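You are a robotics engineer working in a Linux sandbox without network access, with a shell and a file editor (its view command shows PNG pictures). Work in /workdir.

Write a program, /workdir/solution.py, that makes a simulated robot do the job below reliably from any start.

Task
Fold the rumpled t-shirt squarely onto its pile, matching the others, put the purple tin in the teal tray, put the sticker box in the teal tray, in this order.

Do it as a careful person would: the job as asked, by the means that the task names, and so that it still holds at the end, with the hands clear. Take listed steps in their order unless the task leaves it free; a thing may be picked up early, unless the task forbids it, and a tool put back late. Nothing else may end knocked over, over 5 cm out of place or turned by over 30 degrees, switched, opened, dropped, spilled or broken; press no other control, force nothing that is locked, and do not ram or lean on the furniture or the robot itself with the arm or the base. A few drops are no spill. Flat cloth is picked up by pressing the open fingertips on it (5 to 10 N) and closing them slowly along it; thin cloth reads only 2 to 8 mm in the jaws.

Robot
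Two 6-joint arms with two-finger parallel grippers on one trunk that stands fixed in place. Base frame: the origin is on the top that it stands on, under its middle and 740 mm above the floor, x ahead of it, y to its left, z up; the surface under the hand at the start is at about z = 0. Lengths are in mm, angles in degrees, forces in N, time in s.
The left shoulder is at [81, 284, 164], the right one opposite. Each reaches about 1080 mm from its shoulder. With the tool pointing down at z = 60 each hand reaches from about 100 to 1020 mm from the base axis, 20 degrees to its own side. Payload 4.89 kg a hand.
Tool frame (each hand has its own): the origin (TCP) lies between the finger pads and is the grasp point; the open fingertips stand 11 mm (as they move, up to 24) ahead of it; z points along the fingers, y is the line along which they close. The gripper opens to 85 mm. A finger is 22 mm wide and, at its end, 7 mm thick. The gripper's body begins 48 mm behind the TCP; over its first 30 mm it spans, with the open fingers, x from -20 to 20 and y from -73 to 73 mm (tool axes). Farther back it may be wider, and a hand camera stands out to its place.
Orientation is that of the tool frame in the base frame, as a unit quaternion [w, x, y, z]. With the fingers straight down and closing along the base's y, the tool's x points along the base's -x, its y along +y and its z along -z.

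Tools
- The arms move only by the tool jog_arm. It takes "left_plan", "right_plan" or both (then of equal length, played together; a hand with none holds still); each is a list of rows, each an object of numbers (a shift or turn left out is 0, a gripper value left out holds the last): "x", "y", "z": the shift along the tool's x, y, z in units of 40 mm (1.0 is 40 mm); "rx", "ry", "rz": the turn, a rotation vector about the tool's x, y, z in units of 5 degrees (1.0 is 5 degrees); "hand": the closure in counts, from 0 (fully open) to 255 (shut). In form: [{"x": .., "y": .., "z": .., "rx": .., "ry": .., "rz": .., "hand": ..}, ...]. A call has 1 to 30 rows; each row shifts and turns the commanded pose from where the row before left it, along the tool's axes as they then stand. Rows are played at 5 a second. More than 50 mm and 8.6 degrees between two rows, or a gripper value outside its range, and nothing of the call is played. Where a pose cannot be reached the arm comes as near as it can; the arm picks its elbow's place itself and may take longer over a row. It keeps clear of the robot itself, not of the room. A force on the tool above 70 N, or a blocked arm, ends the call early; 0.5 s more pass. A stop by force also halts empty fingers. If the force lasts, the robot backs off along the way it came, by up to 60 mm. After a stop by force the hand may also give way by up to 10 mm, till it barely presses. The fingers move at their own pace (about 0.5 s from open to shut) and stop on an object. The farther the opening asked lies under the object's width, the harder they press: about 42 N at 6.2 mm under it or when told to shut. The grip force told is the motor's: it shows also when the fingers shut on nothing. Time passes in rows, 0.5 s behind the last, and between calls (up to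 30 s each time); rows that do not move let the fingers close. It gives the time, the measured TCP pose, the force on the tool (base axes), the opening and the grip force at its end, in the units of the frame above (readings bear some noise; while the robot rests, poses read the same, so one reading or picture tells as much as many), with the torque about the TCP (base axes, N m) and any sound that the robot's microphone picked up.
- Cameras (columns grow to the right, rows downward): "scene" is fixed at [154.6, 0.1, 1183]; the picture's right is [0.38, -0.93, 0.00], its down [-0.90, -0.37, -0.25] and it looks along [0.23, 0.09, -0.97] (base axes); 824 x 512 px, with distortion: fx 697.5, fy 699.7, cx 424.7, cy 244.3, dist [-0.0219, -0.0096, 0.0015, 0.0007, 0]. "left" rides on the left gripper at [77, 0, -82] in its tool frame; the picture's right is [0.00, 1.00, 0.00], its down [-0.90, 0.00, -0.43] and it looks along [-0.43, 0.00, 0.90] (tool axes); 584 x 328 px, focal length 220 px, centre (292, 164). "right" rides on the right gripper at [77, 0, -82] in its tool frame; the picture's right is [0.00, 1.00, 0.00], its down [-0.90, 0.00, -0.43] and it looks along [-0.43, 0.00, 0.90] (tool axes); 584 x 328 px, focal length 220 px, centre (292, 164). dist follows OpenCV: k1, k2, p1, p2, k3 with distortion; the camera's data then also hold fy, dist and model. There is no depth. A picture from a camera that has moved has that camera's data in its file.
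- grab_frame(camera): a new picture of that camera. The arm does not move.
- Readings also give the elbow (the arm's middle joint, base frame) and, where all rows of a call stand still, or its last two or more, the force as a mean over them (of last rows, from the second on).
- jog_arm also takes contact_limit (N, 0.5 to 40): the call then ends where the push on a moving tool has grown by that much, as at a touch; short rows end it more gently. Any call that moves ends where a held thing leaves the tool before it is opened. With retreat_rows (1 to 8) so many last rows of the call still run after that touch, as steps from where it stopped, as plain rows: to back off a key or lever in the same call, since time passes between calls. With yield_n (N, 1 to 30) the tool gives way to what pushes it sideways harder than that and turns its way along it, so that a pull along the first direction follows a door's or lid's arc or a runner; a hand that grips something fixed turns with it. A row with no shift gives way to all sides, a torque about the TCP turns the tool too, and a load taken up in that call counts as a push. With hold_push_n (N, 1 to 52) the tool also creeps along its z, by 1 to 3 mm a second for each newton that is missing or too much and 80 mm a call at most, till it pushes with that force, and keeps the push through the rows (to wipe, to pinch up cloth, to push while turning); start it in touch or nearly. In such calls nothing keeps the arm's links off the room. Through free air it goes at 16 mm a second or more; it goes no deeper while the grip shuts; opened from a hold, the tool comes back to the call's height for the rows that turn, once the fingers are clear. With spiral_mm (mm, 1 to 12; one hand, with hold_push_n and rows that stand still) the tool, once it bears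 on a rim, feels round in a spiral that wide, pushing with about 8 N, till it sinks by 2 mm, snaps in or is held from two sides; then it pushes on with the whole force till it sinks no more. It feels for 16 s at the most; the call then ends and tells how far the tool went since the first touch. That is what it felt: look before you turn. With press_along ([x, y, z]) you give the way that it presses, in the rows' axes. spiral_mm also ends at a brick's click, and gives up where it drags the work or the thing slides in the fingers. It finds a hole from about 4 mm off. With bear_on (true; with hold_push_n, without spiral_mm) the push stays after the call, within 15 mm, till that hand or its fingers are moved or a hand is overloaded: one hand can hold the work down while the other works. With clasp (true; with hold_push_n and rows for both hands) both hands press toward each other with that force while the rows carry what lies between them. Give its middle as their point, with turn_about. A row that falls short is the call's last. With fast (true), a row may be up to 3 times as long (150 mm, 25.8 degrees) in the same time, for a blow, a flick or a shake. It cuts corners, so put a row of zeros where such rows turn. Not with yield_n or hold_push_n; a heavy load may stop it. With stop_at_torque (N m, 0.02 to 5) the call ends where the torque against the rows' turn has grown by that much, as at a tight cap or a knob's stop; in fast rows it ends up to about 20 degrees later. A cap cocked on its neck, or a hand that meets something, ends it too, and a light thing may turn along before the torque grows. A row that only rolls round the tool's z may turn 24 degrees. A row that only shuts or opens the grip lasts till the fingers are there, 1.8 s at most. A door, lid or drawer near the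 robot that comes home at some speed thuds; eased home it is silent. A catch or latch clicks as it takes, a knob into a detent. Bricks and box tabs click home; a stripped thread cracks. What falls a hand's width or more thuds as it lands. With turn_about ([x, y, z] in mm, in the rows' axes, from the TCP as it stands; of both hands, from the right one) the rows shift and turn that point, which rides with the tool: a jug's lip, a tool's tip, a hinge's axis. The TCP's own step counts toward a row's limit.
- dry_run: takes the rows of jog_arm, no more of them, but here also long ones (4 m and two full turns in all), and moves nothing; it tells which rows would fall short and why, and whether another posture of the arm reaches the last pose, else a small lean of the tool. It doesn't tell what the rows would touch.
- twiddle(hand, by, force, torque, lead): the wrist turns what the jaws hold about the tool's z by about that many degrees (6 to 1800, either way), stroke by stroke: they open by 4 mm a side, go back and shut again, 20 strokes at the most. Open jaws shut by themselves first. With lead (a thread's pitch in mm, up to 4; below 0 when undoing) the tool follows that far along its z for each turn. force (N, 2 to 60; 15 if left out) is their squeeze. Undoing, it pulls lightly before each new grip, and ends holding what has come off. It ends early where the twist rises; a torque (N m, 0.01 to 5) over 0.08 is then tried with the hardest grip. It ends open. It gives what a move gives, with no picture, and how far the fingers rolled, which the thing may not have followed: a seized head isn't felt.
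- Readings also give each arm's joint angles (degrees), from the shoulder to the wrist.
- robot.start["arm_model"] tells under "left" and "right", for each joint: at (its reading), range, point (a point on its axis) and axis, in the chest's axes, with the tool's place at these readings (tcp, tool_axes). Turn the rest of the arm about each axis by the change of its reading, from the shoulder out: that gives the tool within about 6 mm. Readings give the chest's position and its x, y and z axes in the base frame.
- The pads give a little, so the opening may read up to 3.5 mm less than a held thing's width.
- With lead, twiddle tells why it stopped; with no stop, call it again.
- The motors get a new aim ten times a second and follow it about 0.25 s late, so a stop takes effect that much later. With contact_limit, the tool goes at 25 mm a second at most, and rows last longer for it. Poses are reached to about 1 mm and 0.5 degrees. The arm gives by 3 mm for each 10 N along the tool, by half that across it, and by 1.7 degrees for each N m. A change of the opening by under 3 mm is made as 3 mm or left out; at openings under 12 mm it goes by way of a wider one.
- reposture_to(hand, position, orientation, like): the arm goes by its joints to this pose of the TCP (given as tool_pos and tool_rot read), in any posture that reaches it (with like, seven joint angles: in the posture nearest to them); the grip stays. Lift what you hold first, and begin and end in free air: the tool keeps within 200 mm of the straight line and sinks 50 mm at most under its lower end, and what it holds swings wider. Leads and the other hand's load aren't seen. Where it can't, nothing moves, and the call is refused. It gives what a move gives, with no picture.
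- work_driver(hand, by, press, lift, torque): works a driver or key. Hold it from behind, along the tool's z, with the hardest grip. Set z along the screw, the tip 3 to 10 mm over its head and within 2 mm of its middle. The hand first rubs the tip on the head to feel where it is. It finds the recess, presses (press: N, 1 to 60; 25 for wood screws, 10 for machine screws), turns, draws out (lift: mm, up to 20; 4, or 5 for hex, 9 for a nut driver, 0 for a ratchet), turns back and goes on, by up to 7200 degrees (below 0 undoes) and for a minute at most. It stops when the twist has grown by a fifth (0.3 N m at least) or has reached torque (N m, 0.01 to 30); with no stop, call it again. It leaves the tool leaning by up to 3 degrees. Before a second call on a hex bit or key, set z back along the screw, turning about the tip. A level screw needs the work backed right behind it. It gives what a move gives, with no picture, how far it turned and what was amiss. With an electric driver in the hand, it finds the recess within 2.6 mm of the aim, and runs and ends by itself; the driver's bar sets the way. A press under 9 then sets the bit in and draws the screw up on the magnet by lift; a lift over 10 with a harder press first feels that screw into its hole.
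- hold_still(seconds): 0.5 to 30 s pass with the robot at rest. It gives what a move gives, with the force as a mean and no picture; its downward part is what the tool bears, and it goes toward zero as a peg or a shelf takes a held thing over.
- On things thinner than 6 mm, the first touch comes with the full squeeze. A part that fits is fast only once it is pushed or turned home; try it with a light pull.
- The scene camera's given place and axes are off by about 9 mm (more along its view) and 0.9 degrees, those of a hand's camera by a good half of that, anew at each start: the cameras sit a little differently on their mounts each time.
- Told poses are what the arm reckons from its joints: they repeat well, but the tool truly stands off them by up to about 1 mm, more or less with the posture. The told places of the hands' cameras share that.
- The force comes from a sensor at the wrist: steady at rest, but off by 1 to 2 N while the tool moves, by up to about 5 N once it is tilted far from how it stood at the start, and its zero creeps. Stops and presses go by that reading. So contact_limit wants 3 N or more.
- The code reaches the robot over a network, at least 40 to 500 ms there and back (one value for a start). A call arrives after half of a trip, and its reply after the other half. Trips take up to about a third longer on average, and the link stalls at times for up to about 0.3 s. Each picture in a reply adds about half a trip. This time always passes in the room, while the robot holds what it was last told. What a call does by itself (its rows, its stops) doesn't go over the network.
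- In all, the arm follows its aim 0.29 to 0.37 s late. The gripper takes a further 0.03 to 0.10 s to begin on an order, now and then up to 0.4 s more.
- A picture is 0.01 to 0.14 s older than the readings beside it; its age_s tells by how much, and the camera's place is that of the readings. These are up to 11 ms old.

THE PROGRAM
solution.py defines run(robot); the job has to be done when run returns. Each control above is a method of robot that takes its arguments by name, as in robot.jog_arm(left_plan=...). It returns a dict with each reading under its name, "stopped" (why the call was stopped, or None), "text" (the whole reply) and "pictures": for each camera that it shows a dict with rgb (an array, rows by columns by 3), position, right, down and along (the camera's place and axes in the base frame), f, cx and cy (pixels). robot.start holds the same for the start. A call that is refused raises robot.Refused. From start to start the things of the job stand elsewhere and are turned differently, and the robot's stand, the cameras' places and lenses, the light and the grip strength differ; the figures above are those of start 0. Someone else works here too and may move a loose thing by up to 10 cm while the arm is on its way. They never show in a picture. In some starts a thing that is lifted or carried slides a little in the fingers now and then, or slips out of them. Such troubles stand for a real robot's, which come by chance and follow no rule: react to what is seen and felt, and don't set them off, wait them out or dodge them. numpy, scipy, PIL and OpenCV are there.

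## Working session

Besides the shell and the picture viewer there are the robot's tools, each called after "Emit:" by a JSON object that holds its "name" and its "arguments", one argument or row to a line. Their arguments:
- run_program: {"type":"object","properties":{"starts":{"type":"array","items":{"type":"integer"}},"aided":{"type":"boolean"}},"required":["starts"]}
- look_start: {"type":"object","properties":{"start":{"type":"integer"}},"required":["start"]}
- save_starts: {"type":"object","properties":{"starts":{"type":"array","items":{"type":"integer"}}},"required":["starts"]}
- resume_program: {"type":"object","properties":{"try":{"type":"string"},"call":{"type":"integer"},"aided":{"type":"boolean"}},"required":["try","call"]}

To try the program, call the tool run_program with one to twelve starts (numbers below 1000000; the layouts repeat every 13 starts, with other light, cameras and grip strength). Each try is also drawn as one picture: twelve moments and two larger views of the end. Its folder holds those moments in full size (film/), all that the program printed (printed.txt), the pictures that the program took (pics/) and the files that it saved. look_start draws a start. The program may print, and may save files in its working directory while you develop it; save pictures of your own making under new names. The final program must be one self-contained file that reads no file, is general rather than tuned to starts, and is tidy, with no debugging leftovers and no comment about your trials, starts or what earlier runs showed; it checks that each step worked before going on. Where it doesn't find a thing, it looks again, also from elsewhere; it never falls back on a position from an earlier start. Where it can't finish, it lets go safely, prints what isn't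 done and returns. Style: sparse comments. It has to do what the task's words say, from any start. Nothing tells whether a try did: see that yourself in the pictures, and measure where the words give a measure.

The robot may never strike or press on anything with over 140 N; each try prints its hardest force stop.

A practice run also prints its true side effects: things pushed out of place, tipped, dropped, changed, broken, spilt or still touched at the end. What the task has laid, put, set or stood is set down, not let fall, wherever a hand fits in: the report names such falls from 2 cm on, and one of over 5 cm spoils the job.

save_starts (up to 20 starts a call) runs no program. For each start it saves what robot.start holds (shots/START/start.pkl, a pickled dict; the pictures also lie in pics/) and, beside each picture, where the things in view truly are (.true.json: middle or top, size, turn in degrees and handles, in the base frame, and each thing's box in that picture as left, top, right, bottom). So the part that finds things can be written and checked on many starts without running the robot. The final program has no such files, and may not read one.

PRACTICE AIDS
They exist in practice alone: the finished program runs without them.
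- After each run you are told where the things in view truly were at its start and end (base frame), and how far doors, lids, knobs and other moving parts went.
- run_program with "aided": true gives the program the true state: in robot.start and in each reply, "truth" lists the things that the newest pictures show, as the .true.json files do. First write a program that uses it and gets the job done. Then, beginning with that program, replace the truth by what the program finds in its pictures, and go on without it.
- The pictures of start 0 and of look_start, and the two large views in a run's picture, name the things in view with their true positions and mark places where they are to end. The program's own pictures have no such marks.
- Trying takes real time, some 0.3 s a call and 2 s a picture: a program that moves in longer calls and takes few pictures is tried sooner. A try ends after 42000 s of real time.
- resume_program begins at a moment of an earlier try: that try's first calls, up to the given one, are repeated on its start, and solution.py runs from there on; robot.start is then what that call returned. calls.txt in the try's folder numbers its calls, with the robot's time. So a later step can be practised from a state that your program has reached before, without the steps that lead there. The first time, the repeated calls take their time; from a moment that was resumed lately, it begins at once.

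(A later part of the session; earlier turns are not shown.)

View /workdir/pics/v.png

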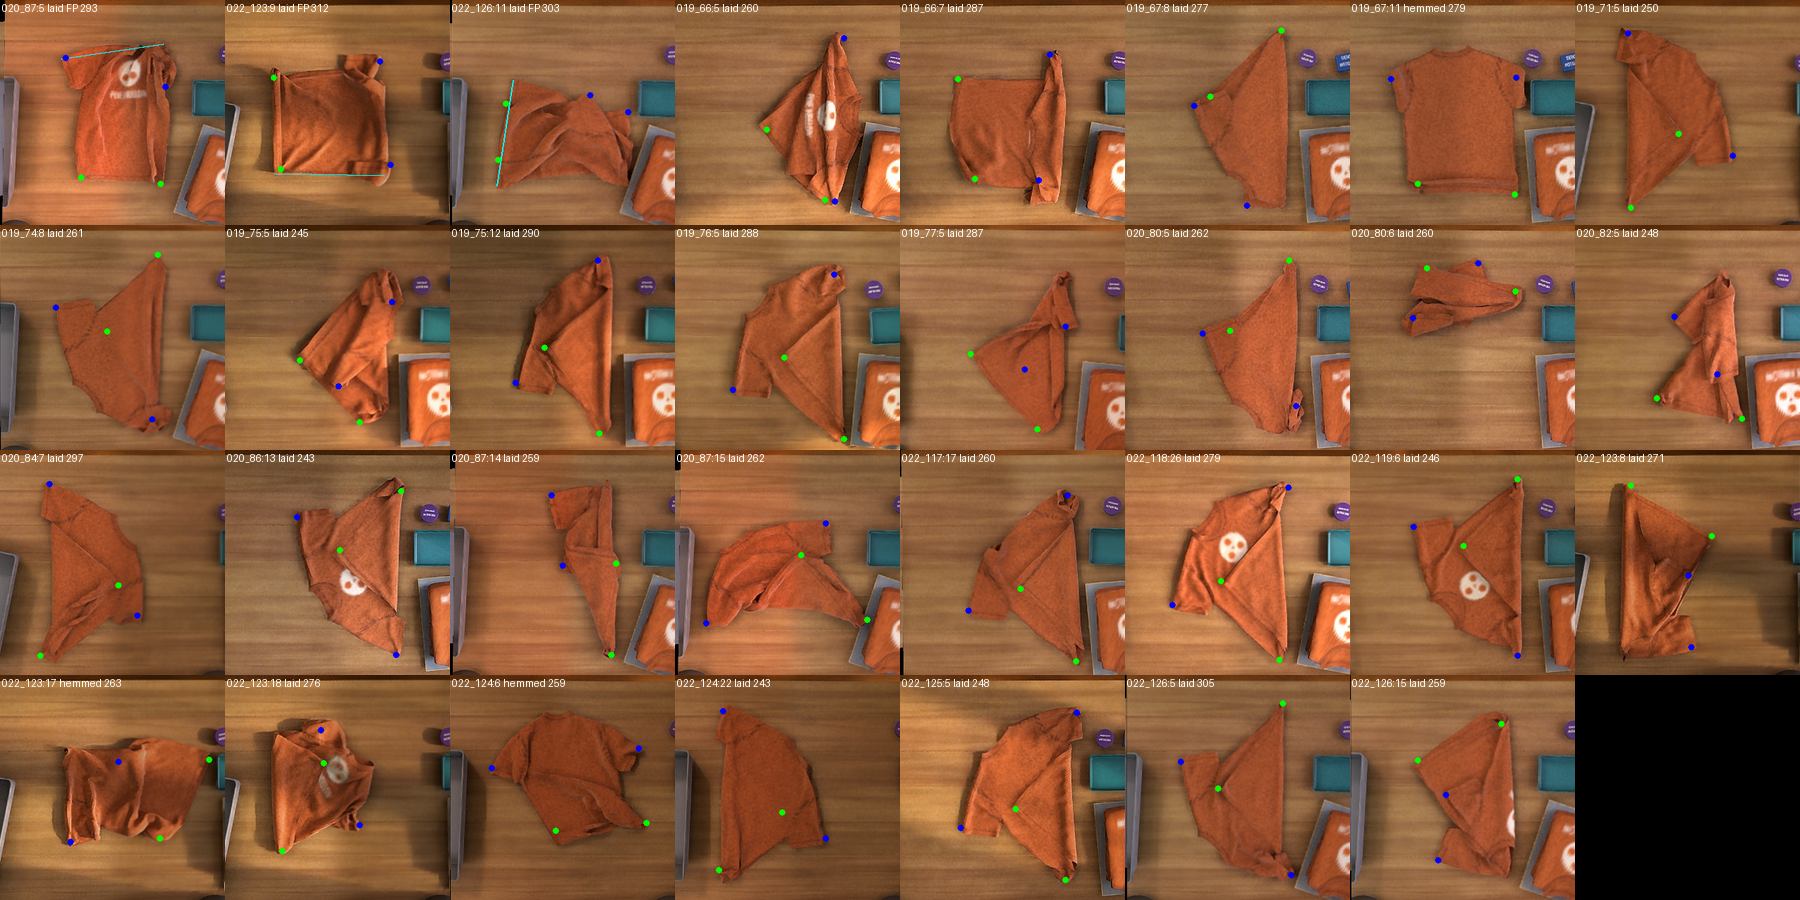

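```bash
cd /workdir; wc -l src/*.py dev/dbg.py; cat dev/mk.sh; cat dev/dbg.py
```

```text
   74 src/a_geom.py
  246 src/b_arms.py
  150 src/c_cloth.py
  162 src/d_see.py
  121 src/e_scene.py
   94 src/f_shirt.py
  153 src/g_unfold.py
  112 src/h_fold.py
  119 src/i_items.py
   34 src/y_main.py
   44 dev/dbg.py
 1309 total
cd /workdir; (cat src/[a-y]_*.py dev/dbg.py; for f in "$@"; do cat dev/$f; done) > solution.py; python3 -m py_compile solution.py; date
import time, os, pickle
START = int(os.getcwd().split('start')[-1].split('_')[0]) if 'start' in os.getcwd() else 0
LOG = open('log.txt', 'w')
def ii(v): return [int(round(x)) for x in v]
def trace(*a): print(*a, file=LOG, flush=True)
def shirt_truth(r):
    for t in r.get('truth', {}).get('things', []) if isinstance(r.get('truth'), dict) else r.get('truth', []):
        if 'own_corners' in t: return t
CALLS, LAST = [0], [{}]
def trace_move(a, part, kw):
    r = a.last
    s = f"    #{CALLS[0]} t={r['clock']} w={time.time() % 100000:.0f} n={len(next(iter(part.values())))} {kw or ''} "
    for h in part:
        s += f"| {h[0]} {ii(r[h+'_tool_pos'])} e={ii(np.array(r[h+'_tool_pos']) - part[h][-1][0])} F={r[h+'_contact_force']} g={r[h+'_finger_gap']}/{r[h+'_gripper_force']} "
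    if r['stopped']: s += 'STOP ' + r['stopped']
    extra = [l for l in r['text'].split('\n') if not l.startswith(('left_', 'right_', 'chest', 'clock', 'left joints', 'right joints', 'stops so far', 'hardest press')) and l != r['stopped']]
    trace(s, extra or '')
    t = shirt_truth(r)
    if t: trace('          ', [ii(c) for c in t['own_corners']], ii(t['neck']), t['lies_open'], t['top_z'])
class Counted:
    def __init__(self, robot):
        self.robot, self.Refused = robot, robot.Refused
        self.start = dict(robot.start)
        if 'arm_model' not in self.start:
            self.start['arm_model'] = pickle.load(open('/workdir/shots/0/start.pkl', 'rb'))['arm_model']
    def __getattr__(self, name):
        def call(**kw):
            CALLS[0] += 1
            r = getattr(self.robot, name)(**kw)
            LAST[0] = {**LAST[0], **r}
            return r
        return call
KEPT = [0]
def keep(tag, views):
    KEPT[0] += 1
    pickle.dump([(v.picture, v.hand, v.mount) for v in views], open(f'k{KEPT[0]:02d}_{tag}.pkl', 'wb'))
    trace('KEEP', KEPT[0], tag, 'call', CALLS[0], 't', LAST[0].get('clock'), shirt_truth(LAST[0]) if tag in ('shirt', 'stacked') else '')
def keep_scene(scene):
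    pickle.dump({k: vars(v) if k == 'pile' else v for k, v in vars(scene).items() if k != 'a'}, open('scene.pkl', 'wb'))
def load_scene(a, path):
    sc = Scene.__new__(Scene); sc.a = a
    vars(sc).update(pickle.load(open(path, 'rb'))); sc.pile = Rect(**sc.pile)
    a.height = lambda xy: sample(sc.heights, xy)
    return sc
```

```bash
cd /workdir; cat src/a_geom.py src/b_arms.py
```

```text
"""Folds the rumpled t-shirt onto its pile, then puts the tin and the sticker box in the tray."""
import copy
import itertools
import math
from functools import partial

import cv2
import numpy as np
from scipy import ndimage as ndi
from scipy.optimize import least_squares
from scipy.spatial.transform import Rotation as Rot

HANDS = ("left", "right")
OTHER = {"left": "right", "right": "left"}
SIDE = {"left": 1, "right": -1}
TIP = 24.0  # shut fingertips, ahead of the TCP
LOW = 30.0  # the height allowed for the tray and the small things
SHORT = 385  # the least length of a shirt that lies spread out
PATIENCE = 900  # seconds to spend on the shirt


class Trouble(Exception):
    """A step could not be made or did not work."""


class Missed(Trouble):
    """A pinch failed and left the cloth as it lay."""


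def vec(*a):
    return np.array(a, float)


def norm(v):
    return float(np.linalg.norm(v))


def unit(v):
    return np.asarray(v, float) / max(norm(v), 1e-9)


def perp(v):
    return vec(-v[1], v[0])


def heading(v):
    return math.degrees(math.atan2(v[1], v[0]))


def bearing(deg):
    return vec(math.cos(math.radians(deg)), math.sin(math.radians(deg)))


def wrap(deg, period=360):
    return (deg + period / 2) % period - period / 2


def turn(axis, deg):
    return Rot.from_rotvec(unit(axis) * math.radians(deg)).as_matrix()


def down(yaw=0.0, lean=0.0, towards=(1, 0)):
    """Fingers down, turned by yaw about the vertical, their tips leaning towards a direction."""
    return turn((towards[1], -towards[0], 0), lean) @ turn((0, 0, 1), yaw) @ np.diag([-1.0, 1.0, -1.0])


def yaw_of(R):
    return heading(vec(R[1, 1] - R[0, 0], -R[1, 0] - R[0, 1]))


def angle_between(R, S):
    return math.degrees(math.acos(np.clip((np.trace(R.T @ S) - 1) / 2, -1, 1)))


class Chain:
    """One arm's kinematics and bulk, from the model that the robot tells."""

    def __init__(self, start, hand):
        m = start["arm_model"][hand]
        axes, origin = np.array(start["chest axes"], float).T, np.array(start["chest position"], float)
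        self.used = [i for i, a in enumerate(m["axis"]) if norm(a) > 0.5]
        self.at = np.array(m["at"], float)[self.used]
        self.range = np.array(m["range"], float)[self.used] + (3, -3)
        self.range[2] = np.clip(self.range[2], -157.5, 157.5)  # beyond this the forearm meets the upper arm
        self.point = np.array(m["point"], float)[self.used] @ axes.T + origin
        self.axis = np.array([unit(a) for a in np.array(m["axis"], float)[self.used] @ axes.T])
        self.tcp = axes @ np.array(m["tcp"], float) + origin
        self.rot = axes @ np.array(m["tool_axes"], float).T
        self.base = self.point[0]

    def forward(self, q):
        R, t, points, axes = np.eye(3), np.zeros(3), [], []
        turns = Rot.from_rotvec(self.axis * np.radians(q - self.at)[:, None]).as_matrix()
        for p, a, S in zip(self.point, self.axis, turns):
            points.append(R @ p + t)
            axes.append(R @ a)
            R, t = R @ S, t + R @ (p - S @ p)
        return R @ self.tcp + t, R @ self.rot, np.array(points), np.array(axes)

    def solve(self, p, R, q):
        for _ in range(20):
            tcp, S, points, axes = self.forward(q)
            e = np.concatenate([p - tcp, 300 * Rot.from_matrix(R @ S.T).as_rotvec()])
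            if norm(e) < 1:
                return q
            J = np.concatenate([np.cross(axes, tcp - points), 300 * axes], 1).T
            dq = np.degrees(J.T @ np.linalg.solve(J @ J.T + 100 * np.eye(6), e))
            q = np.clip(q + dq * min(1, 20 / np.abs(dq).max()), *self.range.T)
        return None

    def spheres(self, q, gap):
        """Centres and radii of spheres that cover the arm, from the shoulder to the hand."""
        tcp, R, P, _ = self.forward(q)
        x, y, z = R.T
        inward, wrist, half = unit(P[1] - P[0]), tcp - 242 * z, 28 + 0.4 * gap
        links = [(P[0], P[1] + 15 * inward, 66, 3), (P[1], P[2] + 131 * inward, 56, 8), (P[2] + 146 * inward, P[2], 60, 3),
                 (P[2], P[3], 48, 9), (P[3], P[4] + 10 * inward, 46, 4), (P[4], wrist, 46, 3), (wrist - 10 * z, tcp - 110 * z, 44, 5),
                 (tcp + 45 * x - 95 * z, tcp + 80 * x - 90 * z, 28, 2), (tcp - 65 * z - half * y, tcp - 65 * z + half * y, 22, 4),
                 (tcp + 10 * z - gap / 2 * y, tcp + 10 * z + gap / 2 * y, 14, 3)]
        return (np.concatenate([np.linspace(a, b, n) for a, b, _, n in links]),
                np.concatenate([np.full(n, r) for _, _, r, n in links]))

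    def stretch(self, p, R):
        """The distance from the shoulder to the first wrist joint at this pose."""
        wrist = p - 242 * R[:, 2] - self.base
        out = math.sqrt(max(norm(wrist[:2]) ** 2 - 133 ** 2, 0))
        ahead = bearing(heading(wrist) + np.sign(self.base[1]) * math.degrees(math.atan2(133, out)))
        along, up = unit((R[:2, 2] @ ahead, R[2, 2]))
        return math.hypot(out + 100 * up, wrist[2] - 100 * along)

    def reach_lean(self, p):
        """The least lean of the fingers, outwards or inwards, that keeps the elbow within its range at this place."""
        out = p[:2] - self.base[:2]
        lean = np.radians(np.arange(-20, 90.0, 0.25))
        r = np.sqrt(np.maximum((norm(out) - 242 * np.sin(lean)) ** 2 - 133 ** 2, 0)) - 100 * np.cos(lean)
        span = np.hypot(r, p[2] + 242 * np.cos(lean) - 100 * np.sin(lean) - self.base[2])
        cost = np.abs(lean) + np.abs(span - np.clip(span, 175, 775))
        return turn((out[1], -out[0], 0), math.degrees(lean[np.argmin(cost)]))


class Arms:
    """Moves the hands along checked paths. A copy without a robot rehearses the same moves."""

    def __init__(self, robot):
        self.robot = robot
        self.chain = {h: Chain(robot.start, h) for h in HANDS}
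        self.height = lambda xy: np.zeros(len(xy))
        self.aim, self.joints, self.opening, self.track = {}, {}, {}, []
        self.note(robot.start, HANDS)

    def note(self, reply, sync=()):
        self.last = reply
        for h in HANDS:
            w, x, y, z = reply[h + "_tool_rot"]
            if h in sync:
                self.aim[h] = vec(*reply[h + "_tool_pos"]), Rot.from_quat([x, y, z, w]).as_matrix()
            self.joints[h] = vec(*reply[h + "_joint angles"])[self.chain[h].used]
            self.opening[h] = reply[h + "_finger_gap"]

    def pos(self, h):
        return self.aim[h][0].copy()

    def force(self, h):
        return vec(*self.last[h + "_contact_force"]) if self.robot else np.zeros(3)

    def grip(self, h):
        return self.last[h + "_gripper_force"] if self.robot else 40.0

    def holds(self, h):
        return not self.robot or self.opening[h] > 0.4

    def can(self, action):
        ghost = copy.copy(self)
        ghost.robot, ghost.track = None, []
        ghost.aim, ghost.joints, ghost.opening = dict(self.aim), dict(self.joints), dict(self.opening)
        try:
            action(ghost)
        except Trouble as why:
            trace("cannot", why)
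            return False
        return not self.robot or self.robot_can(ghost.track)

    def robot_can(self, track):
        """Asks the robot about the last pose of each rehearsed move and about some on the way."""
        poses = sum(track, [])
        ends = set(np.cumsum([len(move) for move in track][:25]) - 1)
        picks = sorted(ends | set(np.linspace(0, len(poses) - 1, 30 - len(ends)).astype(int)))
        try:
            reply = self.robot.dry_run(**{h + "_plan": self.rows(h, [poses[i][h] for i in picks]) for h in HANDS})
        except self.robot.Refused as why:
            trace("dry refused", why)
            return True
        if "would fall short" in reply["text"]:
            trace("VETO", reply["text"][:300], [[ii(poses[i][h][0]) for h in HANDS] for i in picks])
        return "would fall short" not in reply["text"]

    def choose(self, actions):
        """The first of these actions that passes its rehearsal."""
        for action in actions:
            if self.can(action):
                return action
        raise Trouble("no way to reach it")

    def first(self, actions):
        return self.choose(actions)(self)

    def clearance(self, bulk):
        (c, r), (d, s) = bulk["left"], bulk["right"]
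        room = {"the other arm": (np.linalg.norm(c[:, None] - d, axis=2) - r[:, None] - s).min() - 30}
        for h, (c, r) in bulk.items():
            room[h + " arm's own links"] = (np.linalg.norm(c[:14, None] - c[23:], axis=2) - r[:14, None] - r[23:]).min() - 5
            room["the base, " + h] = (np.linalg.norm(c[23:] - self.chain[h].base * (1, 1, 0.3), axis=1) - r[23:]).min() - 85
            room["the mast, " + h] = (np.hypot(c[:, 0], c[:, 1]) - r).min() - 32
            rim = c[:, None, :2] + 0.7 * r[:, None, None] * vec((0, 0), (1, 0), (-1, 0), (0, 1), (0, -1))
            top = self.height(rim.reshape(-1, 2)).reshape(-1, 5).max(1)
            above = c[:, 2] - r - top
            room["things on the table, " + h] = above[:-3].min() - 4
            room["things at the fingers, " + h] = np.where(top[-3:] > 0, above[-3:], 50).min() + 7
        return room

    def check(self, paths):
        joints, opening = dict(self.joints), dict(self.opening)
        bulk = {h: self.chain[h].spheres(joints[h], opening[h]) for h in HANDS}
        before, leeway = self.clearance(bulk), 8 if self.robot else 0
        for row in zip(*paths.values()):
            for h, (p, R, gap) in zip(paths, row):
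                q = self.chain[h].solve(p, R, joints[h])
                if q is None or np.abs(q - joints[h]).max() > 35:
                    raise Trouble(f"the {h} hand cannot reach {np.round(p)}")
                joints[h], opening[h] = q, opening[h] if gap is None else gap
                bulk[h] = self.chain[h].spheres(q, opening[h])
            for what, room in self.clearance(bulk).items():
                if room < min(0, before[what] - 3) - leeway:
                    raise Trouble(f"too near {what} at {np.round(row[0][0])}")
        return joints, opening

    def rows(self, h, poses):
        p, R = self.aim[h]
        out = []
        for q, S, gap in poses:
            values = *(R.T @ (q - p) / 40), *np.degrees(Rot.from_matrix(R.T @ S).as_rotvec()) / 5
            out.append(dict(zip(("x", "y", "z", "rx", "ry", "rz"), map(float, values))))
            if gap is not None:
                out[-1]["hand"] = float(np.clip(255 * (1 - gap / 85), 0, 255))
            p, R = q, S
        return out

    def play(self, paths, **options):
        """Returns False where a contact limit ended the move."""
        joints, opening = self.check(paths)
        if not self.robot:
            self.joints, self.opening = joints, opening
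            self.track.append([{h: (*self.aim[h], None) for h in HANDS} | dict(zip(paths, row)) for row in zip(*paths.values())])
            self.aim.update({h: path[-1][:2] for h, path in paths.items()})
            return True
        for i in range(0, len(next(iter(paths.values()))), 30):
            part = {h: path[i:i + 30] for h, path in paths.items()}
            try:
                reply = self.robot.jog_arm(**{h + "_plan": self.rows(h, p) for h, p in part.items()}, **options)
            except self.robot.Refused as why:
                raise Trouble(f"move refused: {why}")
            self.aim.update({h: p[-1][:2] for h, p in part.items()})
            pushed = part if "hold_push_n" in options else ()
            astray = [h for h in part if h not in pushed and norm(self.aim[h][0] - reply[h + "_tool_pos"]) > 15]
            self.note(reply, HANDS if reply["stopped"] else astray or pushed)
            trace_move(self, part, options)
            if reply["stopped"] and "contact_limit" in options:
                return False
            if reply["stopped"] or astray:
                raise Trouble(reply["stopped"] or "a hand fell short")
        return True

    def path(self, legs, step, spin, ease, reach):
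        """A leg is {hand: (position, rotation, gap)}; what is None or left out stays."""
        hands = [h for h in HANDS if any(h in leg for leg in legs)]
        lean = {h: self.chain[h].reach_lean if reach else lambda p: np.eye(3) for h in hands}
        now = {h: (self.aim[h][0], lean[h](self.aim[h][0]).T @ self.aim[h][1]) for h in hands}
        paths = {h: [] for h in hands}
        for leg in legs:
            goal = {}
            for h in hands:
                (p, R), (q, S, gap) = now[h], (tuple(leg.get(h, ())) + (None,) * 3)[:3]
                q, S = p if q is None else vec(*q), R if S is None else S
                goal[h] = q, S, self.swing(h, p, R, q, S), gap

            def at(h, s):
                (p, R), (q, _, (roll, tilt), gap) = now[h], goal[h]
                place = p + (q - p) * s
                return place, lean[h](place) @ Rot.from_rotvec(tilt * s).as_matrix() @ R @ turn((0, 0, 1), roll * s), gap

            grid = np.linspace(0, 1, 17)
            cost = np.zeros(len(grid) - 1)
            for h in hands:
                fine = [at(h, s) for s in grid]
                cost = np.maximum(cost, [max(norm(b[0] - a[0]) / step, angle_between(a[1], b[1]) / spin) for a, b in zip(fine, fine[1:])])
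            total = np.concatenate([[0], np.cumsum(cost + 1e-6)])
            n = max(1, math.ceil(total[-1] - 1e-3))
            pace = np.concatenate([[0.33, 0.67], np.ones(max(n - 2, 0)), [0.67, 0.33]]) if ease else np.ones(n)
            for s in np.interp(np.cumsum(pace) / pace.sum() * total[-1], total, grid):
                for h in hands:
                    paths[h].append(at(h, s))
            now = {h: goal[h][:2] for h in hands}
        return paths

    def swing(self, h, p, R, q, S):
        """Splits a turn into a tilt and a roll that stays within the last joint's range."""
        axis = np.cross(R[:, 2], S[:, 2])
        tilt = unit(axis) * math.atan2(norm(axis), R[:, 2] @ S[:, 2])
        rest = (Rot.from_rotvec(tilt).as_matrix() @ R).T @ S
        roll = heading(rest[:, 0])
        if abs(roll) > 60:
            out = [heading(v[:2] - self.chain[h].base[:2]) + SIDE[h] * 15 for v in (p, q)]
            yaw = [wrap(yaw_of(M) - o) + o for M, o in zip((R, S), out)]
            roll += 360 * round((yaw[0] - yaw[1] - roll) / 360)
        return roll, tilt

    def move(self, *legs, step=45.0, spin=7.5, ease=False, reach=True, **options):
        return self.play(self.path(legs, step, spin, ease, reach), **options)
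```

```bash
cd /workdir; cat src/c_cloth.py src/d_see.py
```

```text
def tip_at(p, R, gap=None):
    return vec(*p) - TIP * R[:, 2], R, gap


def rise(a, hands, z):
    low = [h for h in hands if a.pos(h)[2] < z - 5]
    if low:
        a.first([lambda a, lean=lean: a.move({h: ((*a.pos(h)[:2], z), None if lean else down(yaw_of(a.aim[h][1]))) for h in low})
                 for lean in (True, False)])


def park(a, h):
    place = vec(400, 285, 470) if h == "left" else vec(430, -430, 450)
    if norm(a.pos(h) - place) > 20:
        rise(a, [h], 170)
        a.move({h: (place, down(), 30)})


def travel(a, goals):
    """Takes hands to poses over the table, with the idle one out of the way."""
    rise(a, HANDS, 150)
    over = {h: ((*p[:2], max(p[2], 150)), R, gap) for h, (p, R, gap) in goals.items()}
    idle = [h for h in HANDS if h not in goals]
    ways = [[over]] if idle else [[over], *([{h: over[h]} for h in order] for order in (HANDS, HANDS[::-1]))]

    def go(a, parked, way):
        for h in parked:
            park(a, h)
        a.move(*way, goals)

    a.first([partial(go, parked=parked, way=way) for parked in (idle, HANDS, HANDS[::-1]) for way in ways])


def pinch(a, spots, gap=26, z=0.0, push=7.0):
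    """Presses open fingertips on the cloth at {hand: (xy, rotation)} and closes them slowly."""
    touch = {h: tip_at((*xy, z + 9 + 11 * abs(R[2, 0])), a.chain[h].reach_lean(vec(*xy, z + 33)) @ R)[0] for h, (xy, R) in spots.items()}
    travel(a, {h: (touch[h] + (0, 0, 70), R, gap) for h, (xy, R) in spots.items()})
    gaps, hands = [gap, gap, *np.linspace(gap, 13, int((gap - 13) / 6) + 1), 0], list(spots)
    for force in (push, 9.5):
        a.move({h: (touch[h] + (0, 0, 20), None, gap) for h in hands})
        if not a.move({h: (touch[h],) for h in hands}, step=10, contact_limit=12):
            break
        a.play({h: [(*a.aim[h], g) for g in gaps] for h in hands}, hold_push_n=force)
        hands = [h for h in hands if not a.holds(h)]
        if not hands:
            return
    release(a, spots, gap)
    raise Missed("the cloth could not be pinched")


def held(a, hands):
    if not all(a.holds(h) for h in hands):
        raise Trouble("no cloth in the fingers")


def release(a, hands, gap=22, back=32, reach=True):
    a.move({h: (None, None, gap) for h in hands})
    clear = {h: a.pos(h) - back * a.aim[h][1][:, 2] + (0, 0, 8) for h in hands}
    a.move({h: (clear[h],) for h in hands}, {h: (clear[h] + (0, 0, 45),) for h in hands}, reach=reach)


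def trail(a, hands, start, end, height, swing=0.0, span=0.0):
    """Lifts the held cloth till it hangs, draws it taut between two hands and trails it out from start to end."""
    first, last, way = a.pos(hands[0])[:2], a.pos(hands[-1])[:2], unit(end - start)
    centre, apart, before = (first + last) / 2, max(norm(first - last) - 20, 0), heading(first - last)
    yaw = {h: yaw_of(a.aim[h][1]) for h in hands}

    def hold(xy, z, share=1.0):
        return {h: ((*(xy + SIDE[h] * apart / 2 * bearing(before + share * swing)), z), down(yaw[h] + share * swing)) for h in hands}

    def pull():
        a.move(hold(start, height), {}, {})
        return (a.force("right") - a.force("left"))[:2] @ bearing(before + swing)

    steps = np.linspace(0, 1, 2 + int(abs(swing) / 20))[1:]
    a.move(hold(centre, 0.6 * height, 0), *[hold(centre + (start - centre) * s, height * min(0.8 + s, 1), s) for s in steps])
    slack = pull()
    while apart < span:
        apart = min(apart + 14, span) if a.robot else span
        if pull() - slack > min(4.5, *(0.9 * a.grip(h) for h in hands)):
            break
    held(a, hands)
    laying = [hold(start, height - 20), hold(start + 70 * way, height - 90), hold(end - 80 * way, 76), hold(end, 50)]
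    apart = max(apart - 12, 0)  # taut cloth would spring back from the hand that opens first
    a.move(*laying, hold(end, 48))
    held(a, hands)
    release(a, hands, 30)


def lay_by_two(a, grips, way, height, span, gap=26):
    """Pinches at {hand: xy} and trails the cloth out; returns where the hands let go.

    The way is a start, an end and the heading from the right hand to the left one.
    """
    start, end, after = way
    before = heading(grips["left"] - grips["right"])
    swing = wrap(after - before)
    natural = {h: heading(p - a.chain[h].base[:2]) + 15 * SIDE[h] - swing / 2 for h, p in grips.items()}
    pinch(a, {h: (p, down(natural[h] + wrap(before - natural[h], 180))) for h, p in grips.items()}, gap)
    trail(a, HANDS, start, end, height, swing, span)
    return [a.pos(h)[:2] for h in HANDS]


def fold_over(a, moves, lean, z=0.0, gap=26, land=14):
    """Pinches at the starts of {hand: (start, end, yaw)} and turns the cloth over to the ends, keeping hold."""
    pinch(a, {h: (p, down(yaw)) for h, (p, q, yaw) in moves.items()}, gap, z)
    n = 6 + int(max(norm(q - p) for p, q, _ in moves.values()) / 70)
    legs = []
    for s in np.linspace(0, 1, n + 1)[1:]:
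        legs.append({h: tip_at((*(p + (q - p) * (1 - math.cos(s * math.pi)) / 2),
                                z + 4 + 0.35 * norm(q - p) * math.sin(s * math.pi) + (land - 4) * s), down(yaw, lean * s, p - q))
                     for h, (p, q, yaw) in moves.items()})
    a.move(*legs)


def carry_to_pile(a, packet, pile, splay, pitch, dodge):
    """Lifts the packet by the corners of its fold and lays it, turned over, from the pile's collar end on."""
    half, length, bite = packet.width / 2 - 17, packet.length, 20

    def hold(centre, z, yaw, share, aside=0):
        axis, leg = bearing(yaw), {}
        for h in HANDS:
            tip = *(centre + (SIDE[h] * half - 0.2 * splay[h]) * perp(axis)), z
            for angle in np.arange(share * pitch[h], -25, -2.0):
                leg[h] = tip_at(tip, turn((*perp(axis), 0), angle) @ turn((*axis, 0), -splay[h] - aside * (h == "right")) @ down(yaw - 90 * SIDE[h]))
                if a.chain[h].stretch(*leg[h][:2]) < 788:
                    break
        return leg

    def follow(*keys, step):
        keys = np.array([(*centre, *rest) for centre, *rest in keys])
        fine = np.concatenate([np.linspace(p, q, math.ceil(norm((q - p)[:3]) / step) + 1)[1:] for p, q in zip(keys, keys[1:])])
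        a.move(*[hold(k[:2], *k[2:]) for k in fine], step=step + 8, reach=False)
        held(a, HANDS)

    fold, before, after = packet.centre - packet.axis * (length / 2 - bite), heading(packet.axis), heading(pile.axis)
    pinch(a, {h: ((p + TIP * R[:, 2])[:2], R) for h, (p, R, _) in hold(fold, 0, before, 0).items()}, 46, 6, 9.5)
    high, collar = pile.top + length + 17, pile.at(2 - length / 2, 1)
    lifted = fold + packet.axis * 70, high, before, 0, 0
    near = collar + pile.axis * 45 + perp(pile.axis) * 25, high, after, 0.9, 0.7 * dodge
    over = collar, high - 8, after, 1, dodge
    follow(*[(fold + packet.axis * x, z, before, 0, 0) for x, z in ((0, 10), (10, 70), (40, 160))], lifted, step=35)
    follow(lifted, near, step=32)
    follow(near, over, step=12)
    a.move(*[{h: () for h in HANDS}] * 3, reach=False)
    laying = (0, length - 13, 1, 1), (18, length - 33, 1, 0.8), (95, length - 105, 0.9, 0), (length - 65, 55, 0.8, 0), (length - bite, 17, 0.7, 0)
    follow(over, *[(collar + pile.axis * x, pile.top + z, after, share, aside * dodge) for x, z, share, aside in laying], step=25)
    release(a, HANDS, 30, reach=False)


# Top views share one grid: rows run towards the robot, columns to its right.
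CORNER, CELL, SHAPE = vec(900, 900), 2.0, (480, 900)
GRID = CORNER - CELL * np.moveaxis(np.indices(SHAPE), 0, -1)

# Colours as log(red / green) and log(green / blue), less those of the table.
TINTS = {"table": [(0, 0)], "cloth": [(0.33, 0.04), (0.27, -0.09)], "grey": [(-0.27, -0.45)],
         "purple tin": [(0, -0.78)], "sticker box": [(-0.48, -0.78)], "teal tray": [(-1.0, -0.48)]}


def disc(mm):
    return cv2.getStructuringElement(cv2.MORPH_ELLIPSE, (2 * round(mm / CELL) + 1,) * 2)


def grown(mask, mm):
    return (cv2.dilate if mm > 0 else cv2.erode)(mask.astype(np.uint8), disc(abs(mm))) > 0


def opened(mask, mm):
    return grown(grown(mask, -mm), mm)


def closed(mask, mm):
    return grown(grown(mask, mm), -mm)


def blobs(mask, least=0):
    """The connected parts of a mask with at least this area in square mm, the largest first."""
    _, labels, stats, _ = cv2.connectedComponentsWithStats(mask.astype(np.uint8))
    area = stats[1:, cv2.CC_STAT_AREA] * CELL ** 2
    return [labels == i + 1 for i in np.argsort(-area)[:12] if area[i] >= least]


def filled(points):
    hull = cv2.convexHull(np.round((CORNER - points) / CELL)[:, ::-1].astype(np.int32))
    return cv2.fillConvexPoly(np.zeros(SHAPE, np.uint8), hull, 1) > 0


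def sample(image, xy, order=0):
    return ndi.map_coordinates(image, ((CORNER - xy) / CELL).T, order=order, mode="nearest")


class Rect:
    def __init__(self, centre, axis, length, width, top=0.0):
        self.centre, self.axis, self.length, self.width, self.top = centre, axis, length, width, top

    @classmethod
    def around(cls, mask):
        centre, (w, h), angle = cv2.minAreaRect(GRID[mask].astype(np.float32))
        return cls(vec(*centre), bearing(angle + 90 * (h > w)), max(w, h) + CELL, min(w, h) + CELL)

    @classmethod
    def along(cls, points, axis):
        frame = np.array([axis, perp(axis)])
        local = points @ frame.T
        return cls((local.max(0) + local.min(0)) / 2 @ frame, axis, *np.ptp(local, axis=0) + CELL)

    def edges(self, points):
        """Rows of how far along, with the left and the right edge there, short of the rounded ends."""
        along, across = self.local(points).T
        rows = [(x, across[np.abs(along - x) < 10]) for x in np.linspace(22 - self.length / 2, self.length / 2 - 50, 7)]
        return np.array([(x, y.max(initial=0) + 1, y.min(initial=0) - 1) for x, y in rows])

    def local(self, xy):
        return (xy - self.centre) @ np.stack([self.axis, perp(self.axis)], 1)

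    def at(self, along, across):
        return self.centre + along * self.axis + across * perp(self.axis)

    def mask(self, margin=0.0):
        return (np.abs(self.local(GRID)) < vec(self.length, self.width) / 2 + margin).all(-1)


class View:
    """A hand camera's picture; mount is the correction of the camera's turn and place."""

    def __init__(self, picture, hand, mount=np.zeros(6)):
        self.picture, self.hand, self.mount = picture, hand, mount
        self.logs = np.log(cv2.GaussianBlur(picture["rgb"].astype(np.float32), (0, 0), 0.7) + 4)
        self.tint = -np.diff(self.logs, axis=2)
        self.glare = np.clip((np.exp(self.logs[..., 0]) - 228) / 26, 0, 1)  # red is clipped here
        wood = self.tint[(np.abs(self.tint - (0.33, 0.44)) < (0.13, 0.2)).all(2) & (self.logs[..., 1] > 3.8) & (self.glare == 0)]
        self.tint -= np.median(wood, 0) if len(wood) > 500 else vec(0.33, 0.44)
        self.tint[..., 0] += 0.11 * self.glare
        self.free = self.past_fingers()

    def frame(self, mount=None):
        mount = self.mount if mount is None else mount
        axes = np.array([self.picture[k] for k in ("right", "down", "along")], float).T
        return vec(*self.picture["position"]) + axes @ mount[3:], axes @ Rot.from_rotvec(np.radians(mount[:3])).as_matrix()

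    def pixels(self, points, mount=None):
        origin, axes = self.frame(mount)
        p, d = self.picture, (points - origin) @ axes
        x, y = np.moveaxis(d[..., :2] / np.maximum(d[..., 2:], 1e-3), -1, 0)
        if p.get("dist") is not None:
            k1, k2, p1, p2, k3 = p["dist"]
            r2 = np.minimum(x * x + y * y, 2.5)
            k = 1 + r2 * (k1 + r2 * (k2 + r2 * k3))
            x, y = x * k + 2 * p1 * x * y + p2 * (r2 + 2 * x * x), y * k + p1 * (r2 + 2 * y * y) + 2 * p2 * x * y
        return np.stack([p["cx"] + p["f"] * x, p["cy"] + p.get("fy", p["f"]) * y], -1)

    def past_fingers(self):
        """The pixels that the hand's own open fingers leave free."""
        p, free = self.picture, np.ones(self.logs.shape[:2], np.uint8)
        for side in (1, -1):
            outline = vec((0.36, 0.12), (0.62, 0.14), (0.9, 0.4), (2, 0.8), (2, 1), (0, 1), (0, 0.6), (0.34, 0.57)) * (side, 1)
            cv2.fillPoly(free, [np.round(outline * p["f"] + (p["cx"], p["cy"])).astype(np.int32)], 0)
        return free

    def top(self, z=0.0):
        return Top(self, z)


class Top:
    """A view redrawn from straight above, as if all lay at height z."""

    def __init__(self, view, z):
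        uv = view.pixels(np.dstack([GRID, np.full(SHAPE, z)])).astype(np.float32)
        self.seen = cv2.remap(view.free, uv, None, cv2.INTER_NEAREST) > 0
        self.tint = cv2.remap(view.tint, uv, None, cv2.INTER_LINEAR)
        self.light = cv2.remap(view.logs[..., 1], uv, None, cv2.INTER_LINEAR)
        nearest = np.argmin([np.min([((self.tint - t) ** 2).sum(2) for t in np.float32(tints)], 0) for tints in TINTS.values()], 0)
        self.has = {name: (nearest == i) & self.seen for i, name in enumerate(TINTS)}
        self.trust = self.seen - 0.8 * self.has["table"] * cv2.remap(view.glare, uv, None, cv2.INTER_LINEAR)


def calibrate(views, table):
    """Finds how the cameras sit on their mounts from the table's grain in overlapping views."""
    grain, good = [], []
    for view in views:
        top = view.top()
        bare = grown(top.has["table"] & table & (np.linalg.norm(GRID - view.frame()[0][:2], axis=2) < 520), -5).astype(np.float32)
        blur = [cv2.GaussianBlur(top.light * bare, (0, 0), s) / (cv2.GaussianBlur(bare, (0, 0), s) + 1e-3) for s in (1, 5)]
        grain.append(np.clip(blur[0] - blur[1], -0.06, 0.06) * bare)
        good.append(cv2.blur(bare, (41, 41)) > 0.85)
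    pairs, steps = [], np.moveaxis(np.mgrid[-10:11, -10:11], 0, -1)
    for i, j in itertools.combinations(range(len(views)), 2):
        found = []
        for r, c in np.argwhere((good[i] & good[j])[30:-30:25, 30:-30:25]) * 25 + 30:
            score = cv2.matchTemplate(grain[j][r - 30:r + 31, c - 30:c + 31], grain[i][r - 20:r + 21, c - 20:c + 21], cv2.TM_CCOEFF_NORMED)
            if score.max() > 0.6:
                weight = np.exp((score - score.max()) * 25)[..., None]
                shift = (steps * weight).sum((0, 1)) / weight.sum()
                spread = np.einsum("abi,abj->ij", (steps - shift) * weight, steps - shift) / weight.sum() * CELL ** 2
                value, axes = np.linalg.eigh(spread)
                found.append((GRID[r, c], GRID[r, c] - shift * CELL, (axes / (0.5 + value / 4)).T))
        if found:
            pairs.append((i, j, *map(np.array, zip(*found))))

    def moved(view, xy, mounts):
        (p, R), (q, S) = view.frame(), view.frame(mounts[HANDS.index(view.hand)])
        rays = (np.c_[xy, np.zeros(len(xy))] - p) @ R @ S.T
        return q[:2] - rays[:, :2] * q[2] / rays[:, 2:]

    def misfit(x):
        mounts = x.reshape(2, 6)
        apart = [np.einsum("nij,nj->ni", w, moved(views[i], p, mounts) - moved(views[j], q, mounts)).ravel() for i, j, p, q, w in pairs]
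        return np.concatenate([*apart, (mounts / (0.3, 0.3, 0.3, 3, 3, 3)).ravel()])

    return dict(zip(HANDS, least_squares(misfit, np.zeros(12), loss="soft_l1", x_scale="jac").x.reshape(2, 6)))
```

```bash
cd /workdir; cat src/e_scene.py src/f_shirt.py
```

```text
def mean_of(tops, layer):
    return sum(layer(top) * top.trust for top in tops) / np.maximum(sum(top.trust for top in tops), 0.01)


def shares(views, z=0.0):
    """For each colour, the share of the views that show it at each place; and where any view sees."""
    tops = [view.top(z) for view in views]
    return {name: mean_of(tops, lambda top: top.has[name]) for name in TINTS}, np.any([top.seen for top in tops], 0)


def find_table(views):
    bare = blobs(opened(shares(views)[0]["table"] > 0.5, 8))[0]
    x, y = GRID[..., 0], GRID[..., 1]
    far = np.median(np.where(bare, x, 0).max(0)[np.abs(y[0]) < 300])
    rows = (x[:, 0] > far - 300) & (x[:, 0] < far - 20)
    left, right = np.median(np.where(bare, y, 0).max(1)[rows]), np.median(np.where(bare, y, 0).min(1)[rows])
    return (x > 0) & (x < far - 3) & (y < left - 3) & (y > right + 3)


def print_height(views, points):
    """The height at which the views agree best about the print on the cloth."""
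    def spread(z):
        where = np.c_[points, np.full(len(points), z)]
        return np.std([ndi.map_coordinates(view.tint[..., 0], view.pixels(where).T[::-1], order=1) for view in views], 0).mean()

    return min(np.arange(10.0, 130, 2), key=spread)


def pile_outline(views, near, z):
    cloth = (shares(views, z)[0]["cloth"] > 0.6) & near
    return opened(ndi.binary_fill_holes(closed(cloth, 6)), 6)


class Scene:
    """What stands where on the table."""

    def __init__(self, a):
        self.a, self.mounts = a, dict.fromkeys(HANDS, np.zeros(6))
        views = []
        for shift in (0, -60, -120):
            for x, y, z, yaw in ((520, 250, 430, 90), (500, 240, 430, 0), (290, 250, 480, 0), (520, 200, 430, -90)):
                views += self.look({h: (vec(x, SIDE[h] * y + shift, z), down(SIDE[h] * yaw), 85) for h in HANDS})
            if self.survey(views):
                return
        raise Trouble("the pile was not found")

    def view(self, h):
        return View(self.a.robot.grab_frame(camera=h)["pictures"][h], h, self.mounts[h])

    def look(self, poses):
        travel(self.a, poses)
        return [self.view(h) for h in poses]

    def look_at_pile(self, centre):
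        return [self.look({"right": (vec(*(centre + (155, side)), 340), down(0, 30, (-1, 0)), 85)})[0] for side in (-70, 70)]

    def survey(self, views):
        self.table = find_table(views)
        for _ in range(2):
            self.mounts = calibrate(views, self.table)
            for view in views:
                view.mount = self.mounts[view.hand]
        share, seen = shares(views)
        cloths = [filled(GRID[part]) for part in blobs(closed(opened((share["cloth"] > 0.4) & self.table, 6), 8), 12000)]
        board = [(share["grey"] > 0.4)[grown(part, 16) & ~part].mean() for part in cloths]
        if max(board, default=0) < 0.15:
            return False
        patch = cloths.pop(int(np.argmax(board)))
        things = grown(self.table, -10) & seen & opened(share["table"] < 0.3, 6) & (GRID[..., 0] > 135)
        for part in cloths:
            things &= ~grown(part, 30)
        self.heights = LOW * (grown(things, 12) & ~grown(patch, 40) | things)
        for part in blobs(things & ~grown(patch, 60) & (share["grey"] > 0.4), 20000):
            self.heights[filled(GRID[part])] = 92
        self.a.height = lambda xy: sample(self.heights, xy)
        self.seen_at = {name: GRID[part].mean(0) for name in ("purple tin", "sticker box", "teal tray")
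                        for part in blobs(opened((share[name] > 0.4) & self.table, 4), 500)[:1]}
        self.plan_room(GRID[patch].mean(0)[1])
        return self.find_pile(patch)

    def plan_room(self, beside):
        """Finds the free lane beside the pile, and the line in it on which the shirt is folded."""
        x, y = GRID[:, 0, 0], GRID[0, :, 1]
        self.far = GRID[self.table][:, 0].max()
        free = (self.table & (self.heights == 0))[(x > 150) & (x < self.far - 40)].all(0)
        lanes, count = ndi.label(free)
        lane = y[lanes == 1 + np.argmax([(lanes == i + 1).sum() for i in range(count)])]
        self.right, self.left = lane.min(), lane.max()
        by_sleeve = GRID[(self.heights > 0) & (GRID[..., 0] > 440) & (GRID[..., 1] < self.right), 1].max(initial=-1000)
        self.middle = max(min(0.0, self.left - 265), self.right + 172, by_sleeve + 208)

    def find_pile(self, patch):
        """The pile's top becomes a rectangle whose axis runs from the collar to the fold."""
        views = self.look_at_pile(GRID[patch].mean(0))
        top = print_height(views, GRID[grown(patch, -30)])
        parts = blobs(pile_outline(views, grown(patch, 45) & self.table, top - 8), 25000)
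        if not parts:
            return False
        mark = grown(parts[0], -15) & (shares(views, top)[0]["cloth"] < 0.4)
        if not mark.any():
            return False
        self.pile = Rect.around(parts[0])
        self.pile.axis, self.pile.top = self.pile.axis * np.sign(self.pile.local(GRID[mark])[:, 0].mean()), top
        self.heights[self.pile.mask(5)] = top
        keep("pile", views)
        return True

    def loose_cloth(self, share):
        return blobs(closed(opened((share["cloth"] > 0.6) & self.table & ~self.pile.mask(18), 4), 5), 11000)[:1]

    def shirt(self):
        """Looks at the free lane with both hands, from further places where the shirt isn't wholly seen."""
        views = []
        for x, y, half in ((450, 0, 145), (350, -100, 115), (570, 40, 145), (450, -280, 145)):
            views += self.look({h: (vec(x, min(self.middle + y, 120) + SIDE[h] * half, 440), down(-90 * SIDE[h]), 85) for h in HANDS})
            share, seen = shares(views)
            for part in self.loose_cloth(share):
                if seen[grown(part, 10)].all():
                    keep("shirt", views)
                    return Shirt(part, share["grey"] > 0.6, [view.top(3) for view in views])
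        return None
class Shirt:
    """The shirt's outline on the table, with how pale and how creased it looks at each place."""

    def __init__(self, cloth, white, tops):
        self.mask = blobs(ndi.binary_fill_holes(closed(cloth | opened(white & filled(GRID[cloth]), 4), 4)))[0]
        self.points = GRID[self.mask]
        self.centre, self.area = self.points.mean(0), len(self.points) * CELL ** 2
        line = max(cv2.findContours(self.mask.astype(np.uint8), cv2.RETR_EXTERNAL, cv2.CHAIN_APPROX_NONE)[0], key=len)
        self.outline = CORNER - CELL * line[:, 0, ::-1]
        self.corners = CORNER - CELL * cv2.approxPolyDP(cv2.convexHull(line), 2.0, True)[:, 0, ::-1]
        red = mean_of(tops, lambda top: ndi.gaussian_filter(top.tint[..., 0], 1))
        self.pale = np.median(red[self.mask]) - red > 0.12
        self.creased = mean_of(tops, lambda top: np.abs(ndi.gaussian_filter(top.light, 1.5) - ndi.gaussian_filter(top.light, 6))) > 0.07

    def covers(self, origin, u, v, us, vs):
        points = origin + np.array(list(itertools.product(us, vs))) @ np.array([u, v])
        return sample(self.mask.astype(np.uint8), points).mean()

    def around(self, place, radius):
        return self.points[np.linalg.norm(self.points - place, axis=1) < radius]

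    def tip(self, way, among=None):
        points = self.outline if among is None else among
        reach = points @ unit(way)
        return points[reach > reach.max() - 1.5].mean(0)

    def farthest(self, place):
        return self.tip(self.outline[np.argmax(np.linalg.norm(self.outline - place, axis=1))] - place)

    def inside(self, tip, depth=19):
        """A place to pinch, a little way in from a point of the outline."""
        return tip + depth * unit(self.around(tip, depth + 26).mean(0) - tip)

    def end_near(self, place):
        """The shirt's end next to where a hand let go of it."""
        nearest = self.outline[np.argmin(np.linalg.norm(self.outline - place, axis=1))]
        return self.tip(place - self.centre, self.around(nearest, 45))

    def away_from(self, ends):
        """The direction from the line between two places towards the shirt's middle."""
        across = perp(unit(ends[1] - ends[0]))
        return across if (self.centre - ends[0]) @ across > 0 else -across

    def depths(self, hem):
        return (self.outline - hem[0]) @ self.away_from(hem)

    def sleeves(self, hem):
        upper = self.outline[self.depths(hem) > 0.55 * self.depths(hem).max()]
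        return [self.tip(side * perp(self.away_from(hem)), upper) for side in (1, -1)]

    def edge_near(self, place, outward):
        """Where the cloth ends on the line from a place outwards."""
        near = self.around(place, 40) - place
        return place + outward * (near[np.abs(near @ perp(outward)) < 8] @ outward).max(initial=-10)

    def hem(self):
        """The two ends of a straight edge about as long as the hem, with square corners; the body lies to the right of their line."""
        best, found = 1.76, None
        for p, q in itertools.permutations(self.corners, 2):
            size, u = norm(q - p), unit(q - p)
            v = -perp(u)
            if 245 < size < 345 and (self.centre - p) @ v > 0:
                along, deep = np.linspace(20, size - 20, 15), np.linspace(25, 190, 9)
                free = 1 - max(self.covers(p, u, v, along, (-24,)), *(self.covers(p, u, v, (x,), deep) for x in (-32, size + 32)))
                score = min(self.covers(p, u, v, half, deep) for half in (along[:3], along, along[-3:])) + free - abs(size - 318) / 1000
                ends = score > best and (self.tip(-u - v, self.around(p, 45)), self.tip(u - v, self.around(q, 45)))
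                if ends and self.unbroken(*ends):
                    best, found = score, ends
        return found

    def unbroken(self, p, q):
        """Tells a hem from the shirt's side, which is longer and has the notch of the armpit."""
        size, u = norm(q - p), unit(q - p)
        return 258 < size < 336 and self.covers(p, u, -perp(u), np.linspace(20, size - 20, 40), (22,)) == 1

    def face_up(self, hem):
        chest = Rect((hem[0] + hem[1]) / 2 + 225 * self.away_from(hem), self.away_from(hem), 76, 150)
        return (self.pale & chest.mask() & grown(self.mask, -6)).sum() * CELL ** 2 > 120

    def spread(self, hem, slack):
        """The body's frame, from the middle of the hem to that of the neck, where the shirt lies flat."""
        foot, axis = (hem[0] + hem[1]) / 2, self.away_from(hem)
        body = Rect(foot, axis, 0, norm(hem[1] - hem[0]))
        local = body.local(self.points)
        body.length = local[np.abs(local[:, 1]) < 100, 0].max()
        top = local[(local[:, 0] > body.length - 24) & (np.abs(local[:, 1]) < 130), 1]
        neck = (top.max() + top.min()) / 2
        body.axis = unit(body.at(body.length, neck) - foot)
        full = self.covers(foot, body.axis, perp(body.axis), np.linspace(15, body.length - 60, 30), np.linspace(-140, 140, 20))
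        sleeves = min(local[:, 1].max(), -local[:, 1].min())
        creased = self.creased[Rect(body.at(150, 0), body.axis, 265, 250).mask()].mean()
        trace("spread", ii(foot), round(heading(body.axis), 1), "L", round(body.length), "W", round(body.width), "neck", round(neck), "full", round(full, 3), "sleeves", round(sleeves), "creased", round(creased, 3), "slack", slack)
        whole = body.length > SHORT and body.width > 294 - 8 * slack and full > 0.975 and sleeves > 168 - 10 * slack
        return body if whole and np.ptp(top) < 225 and abs(neck) < 35 + 10 * slack and creased < 0.21 + 0.1 * slack else None
```

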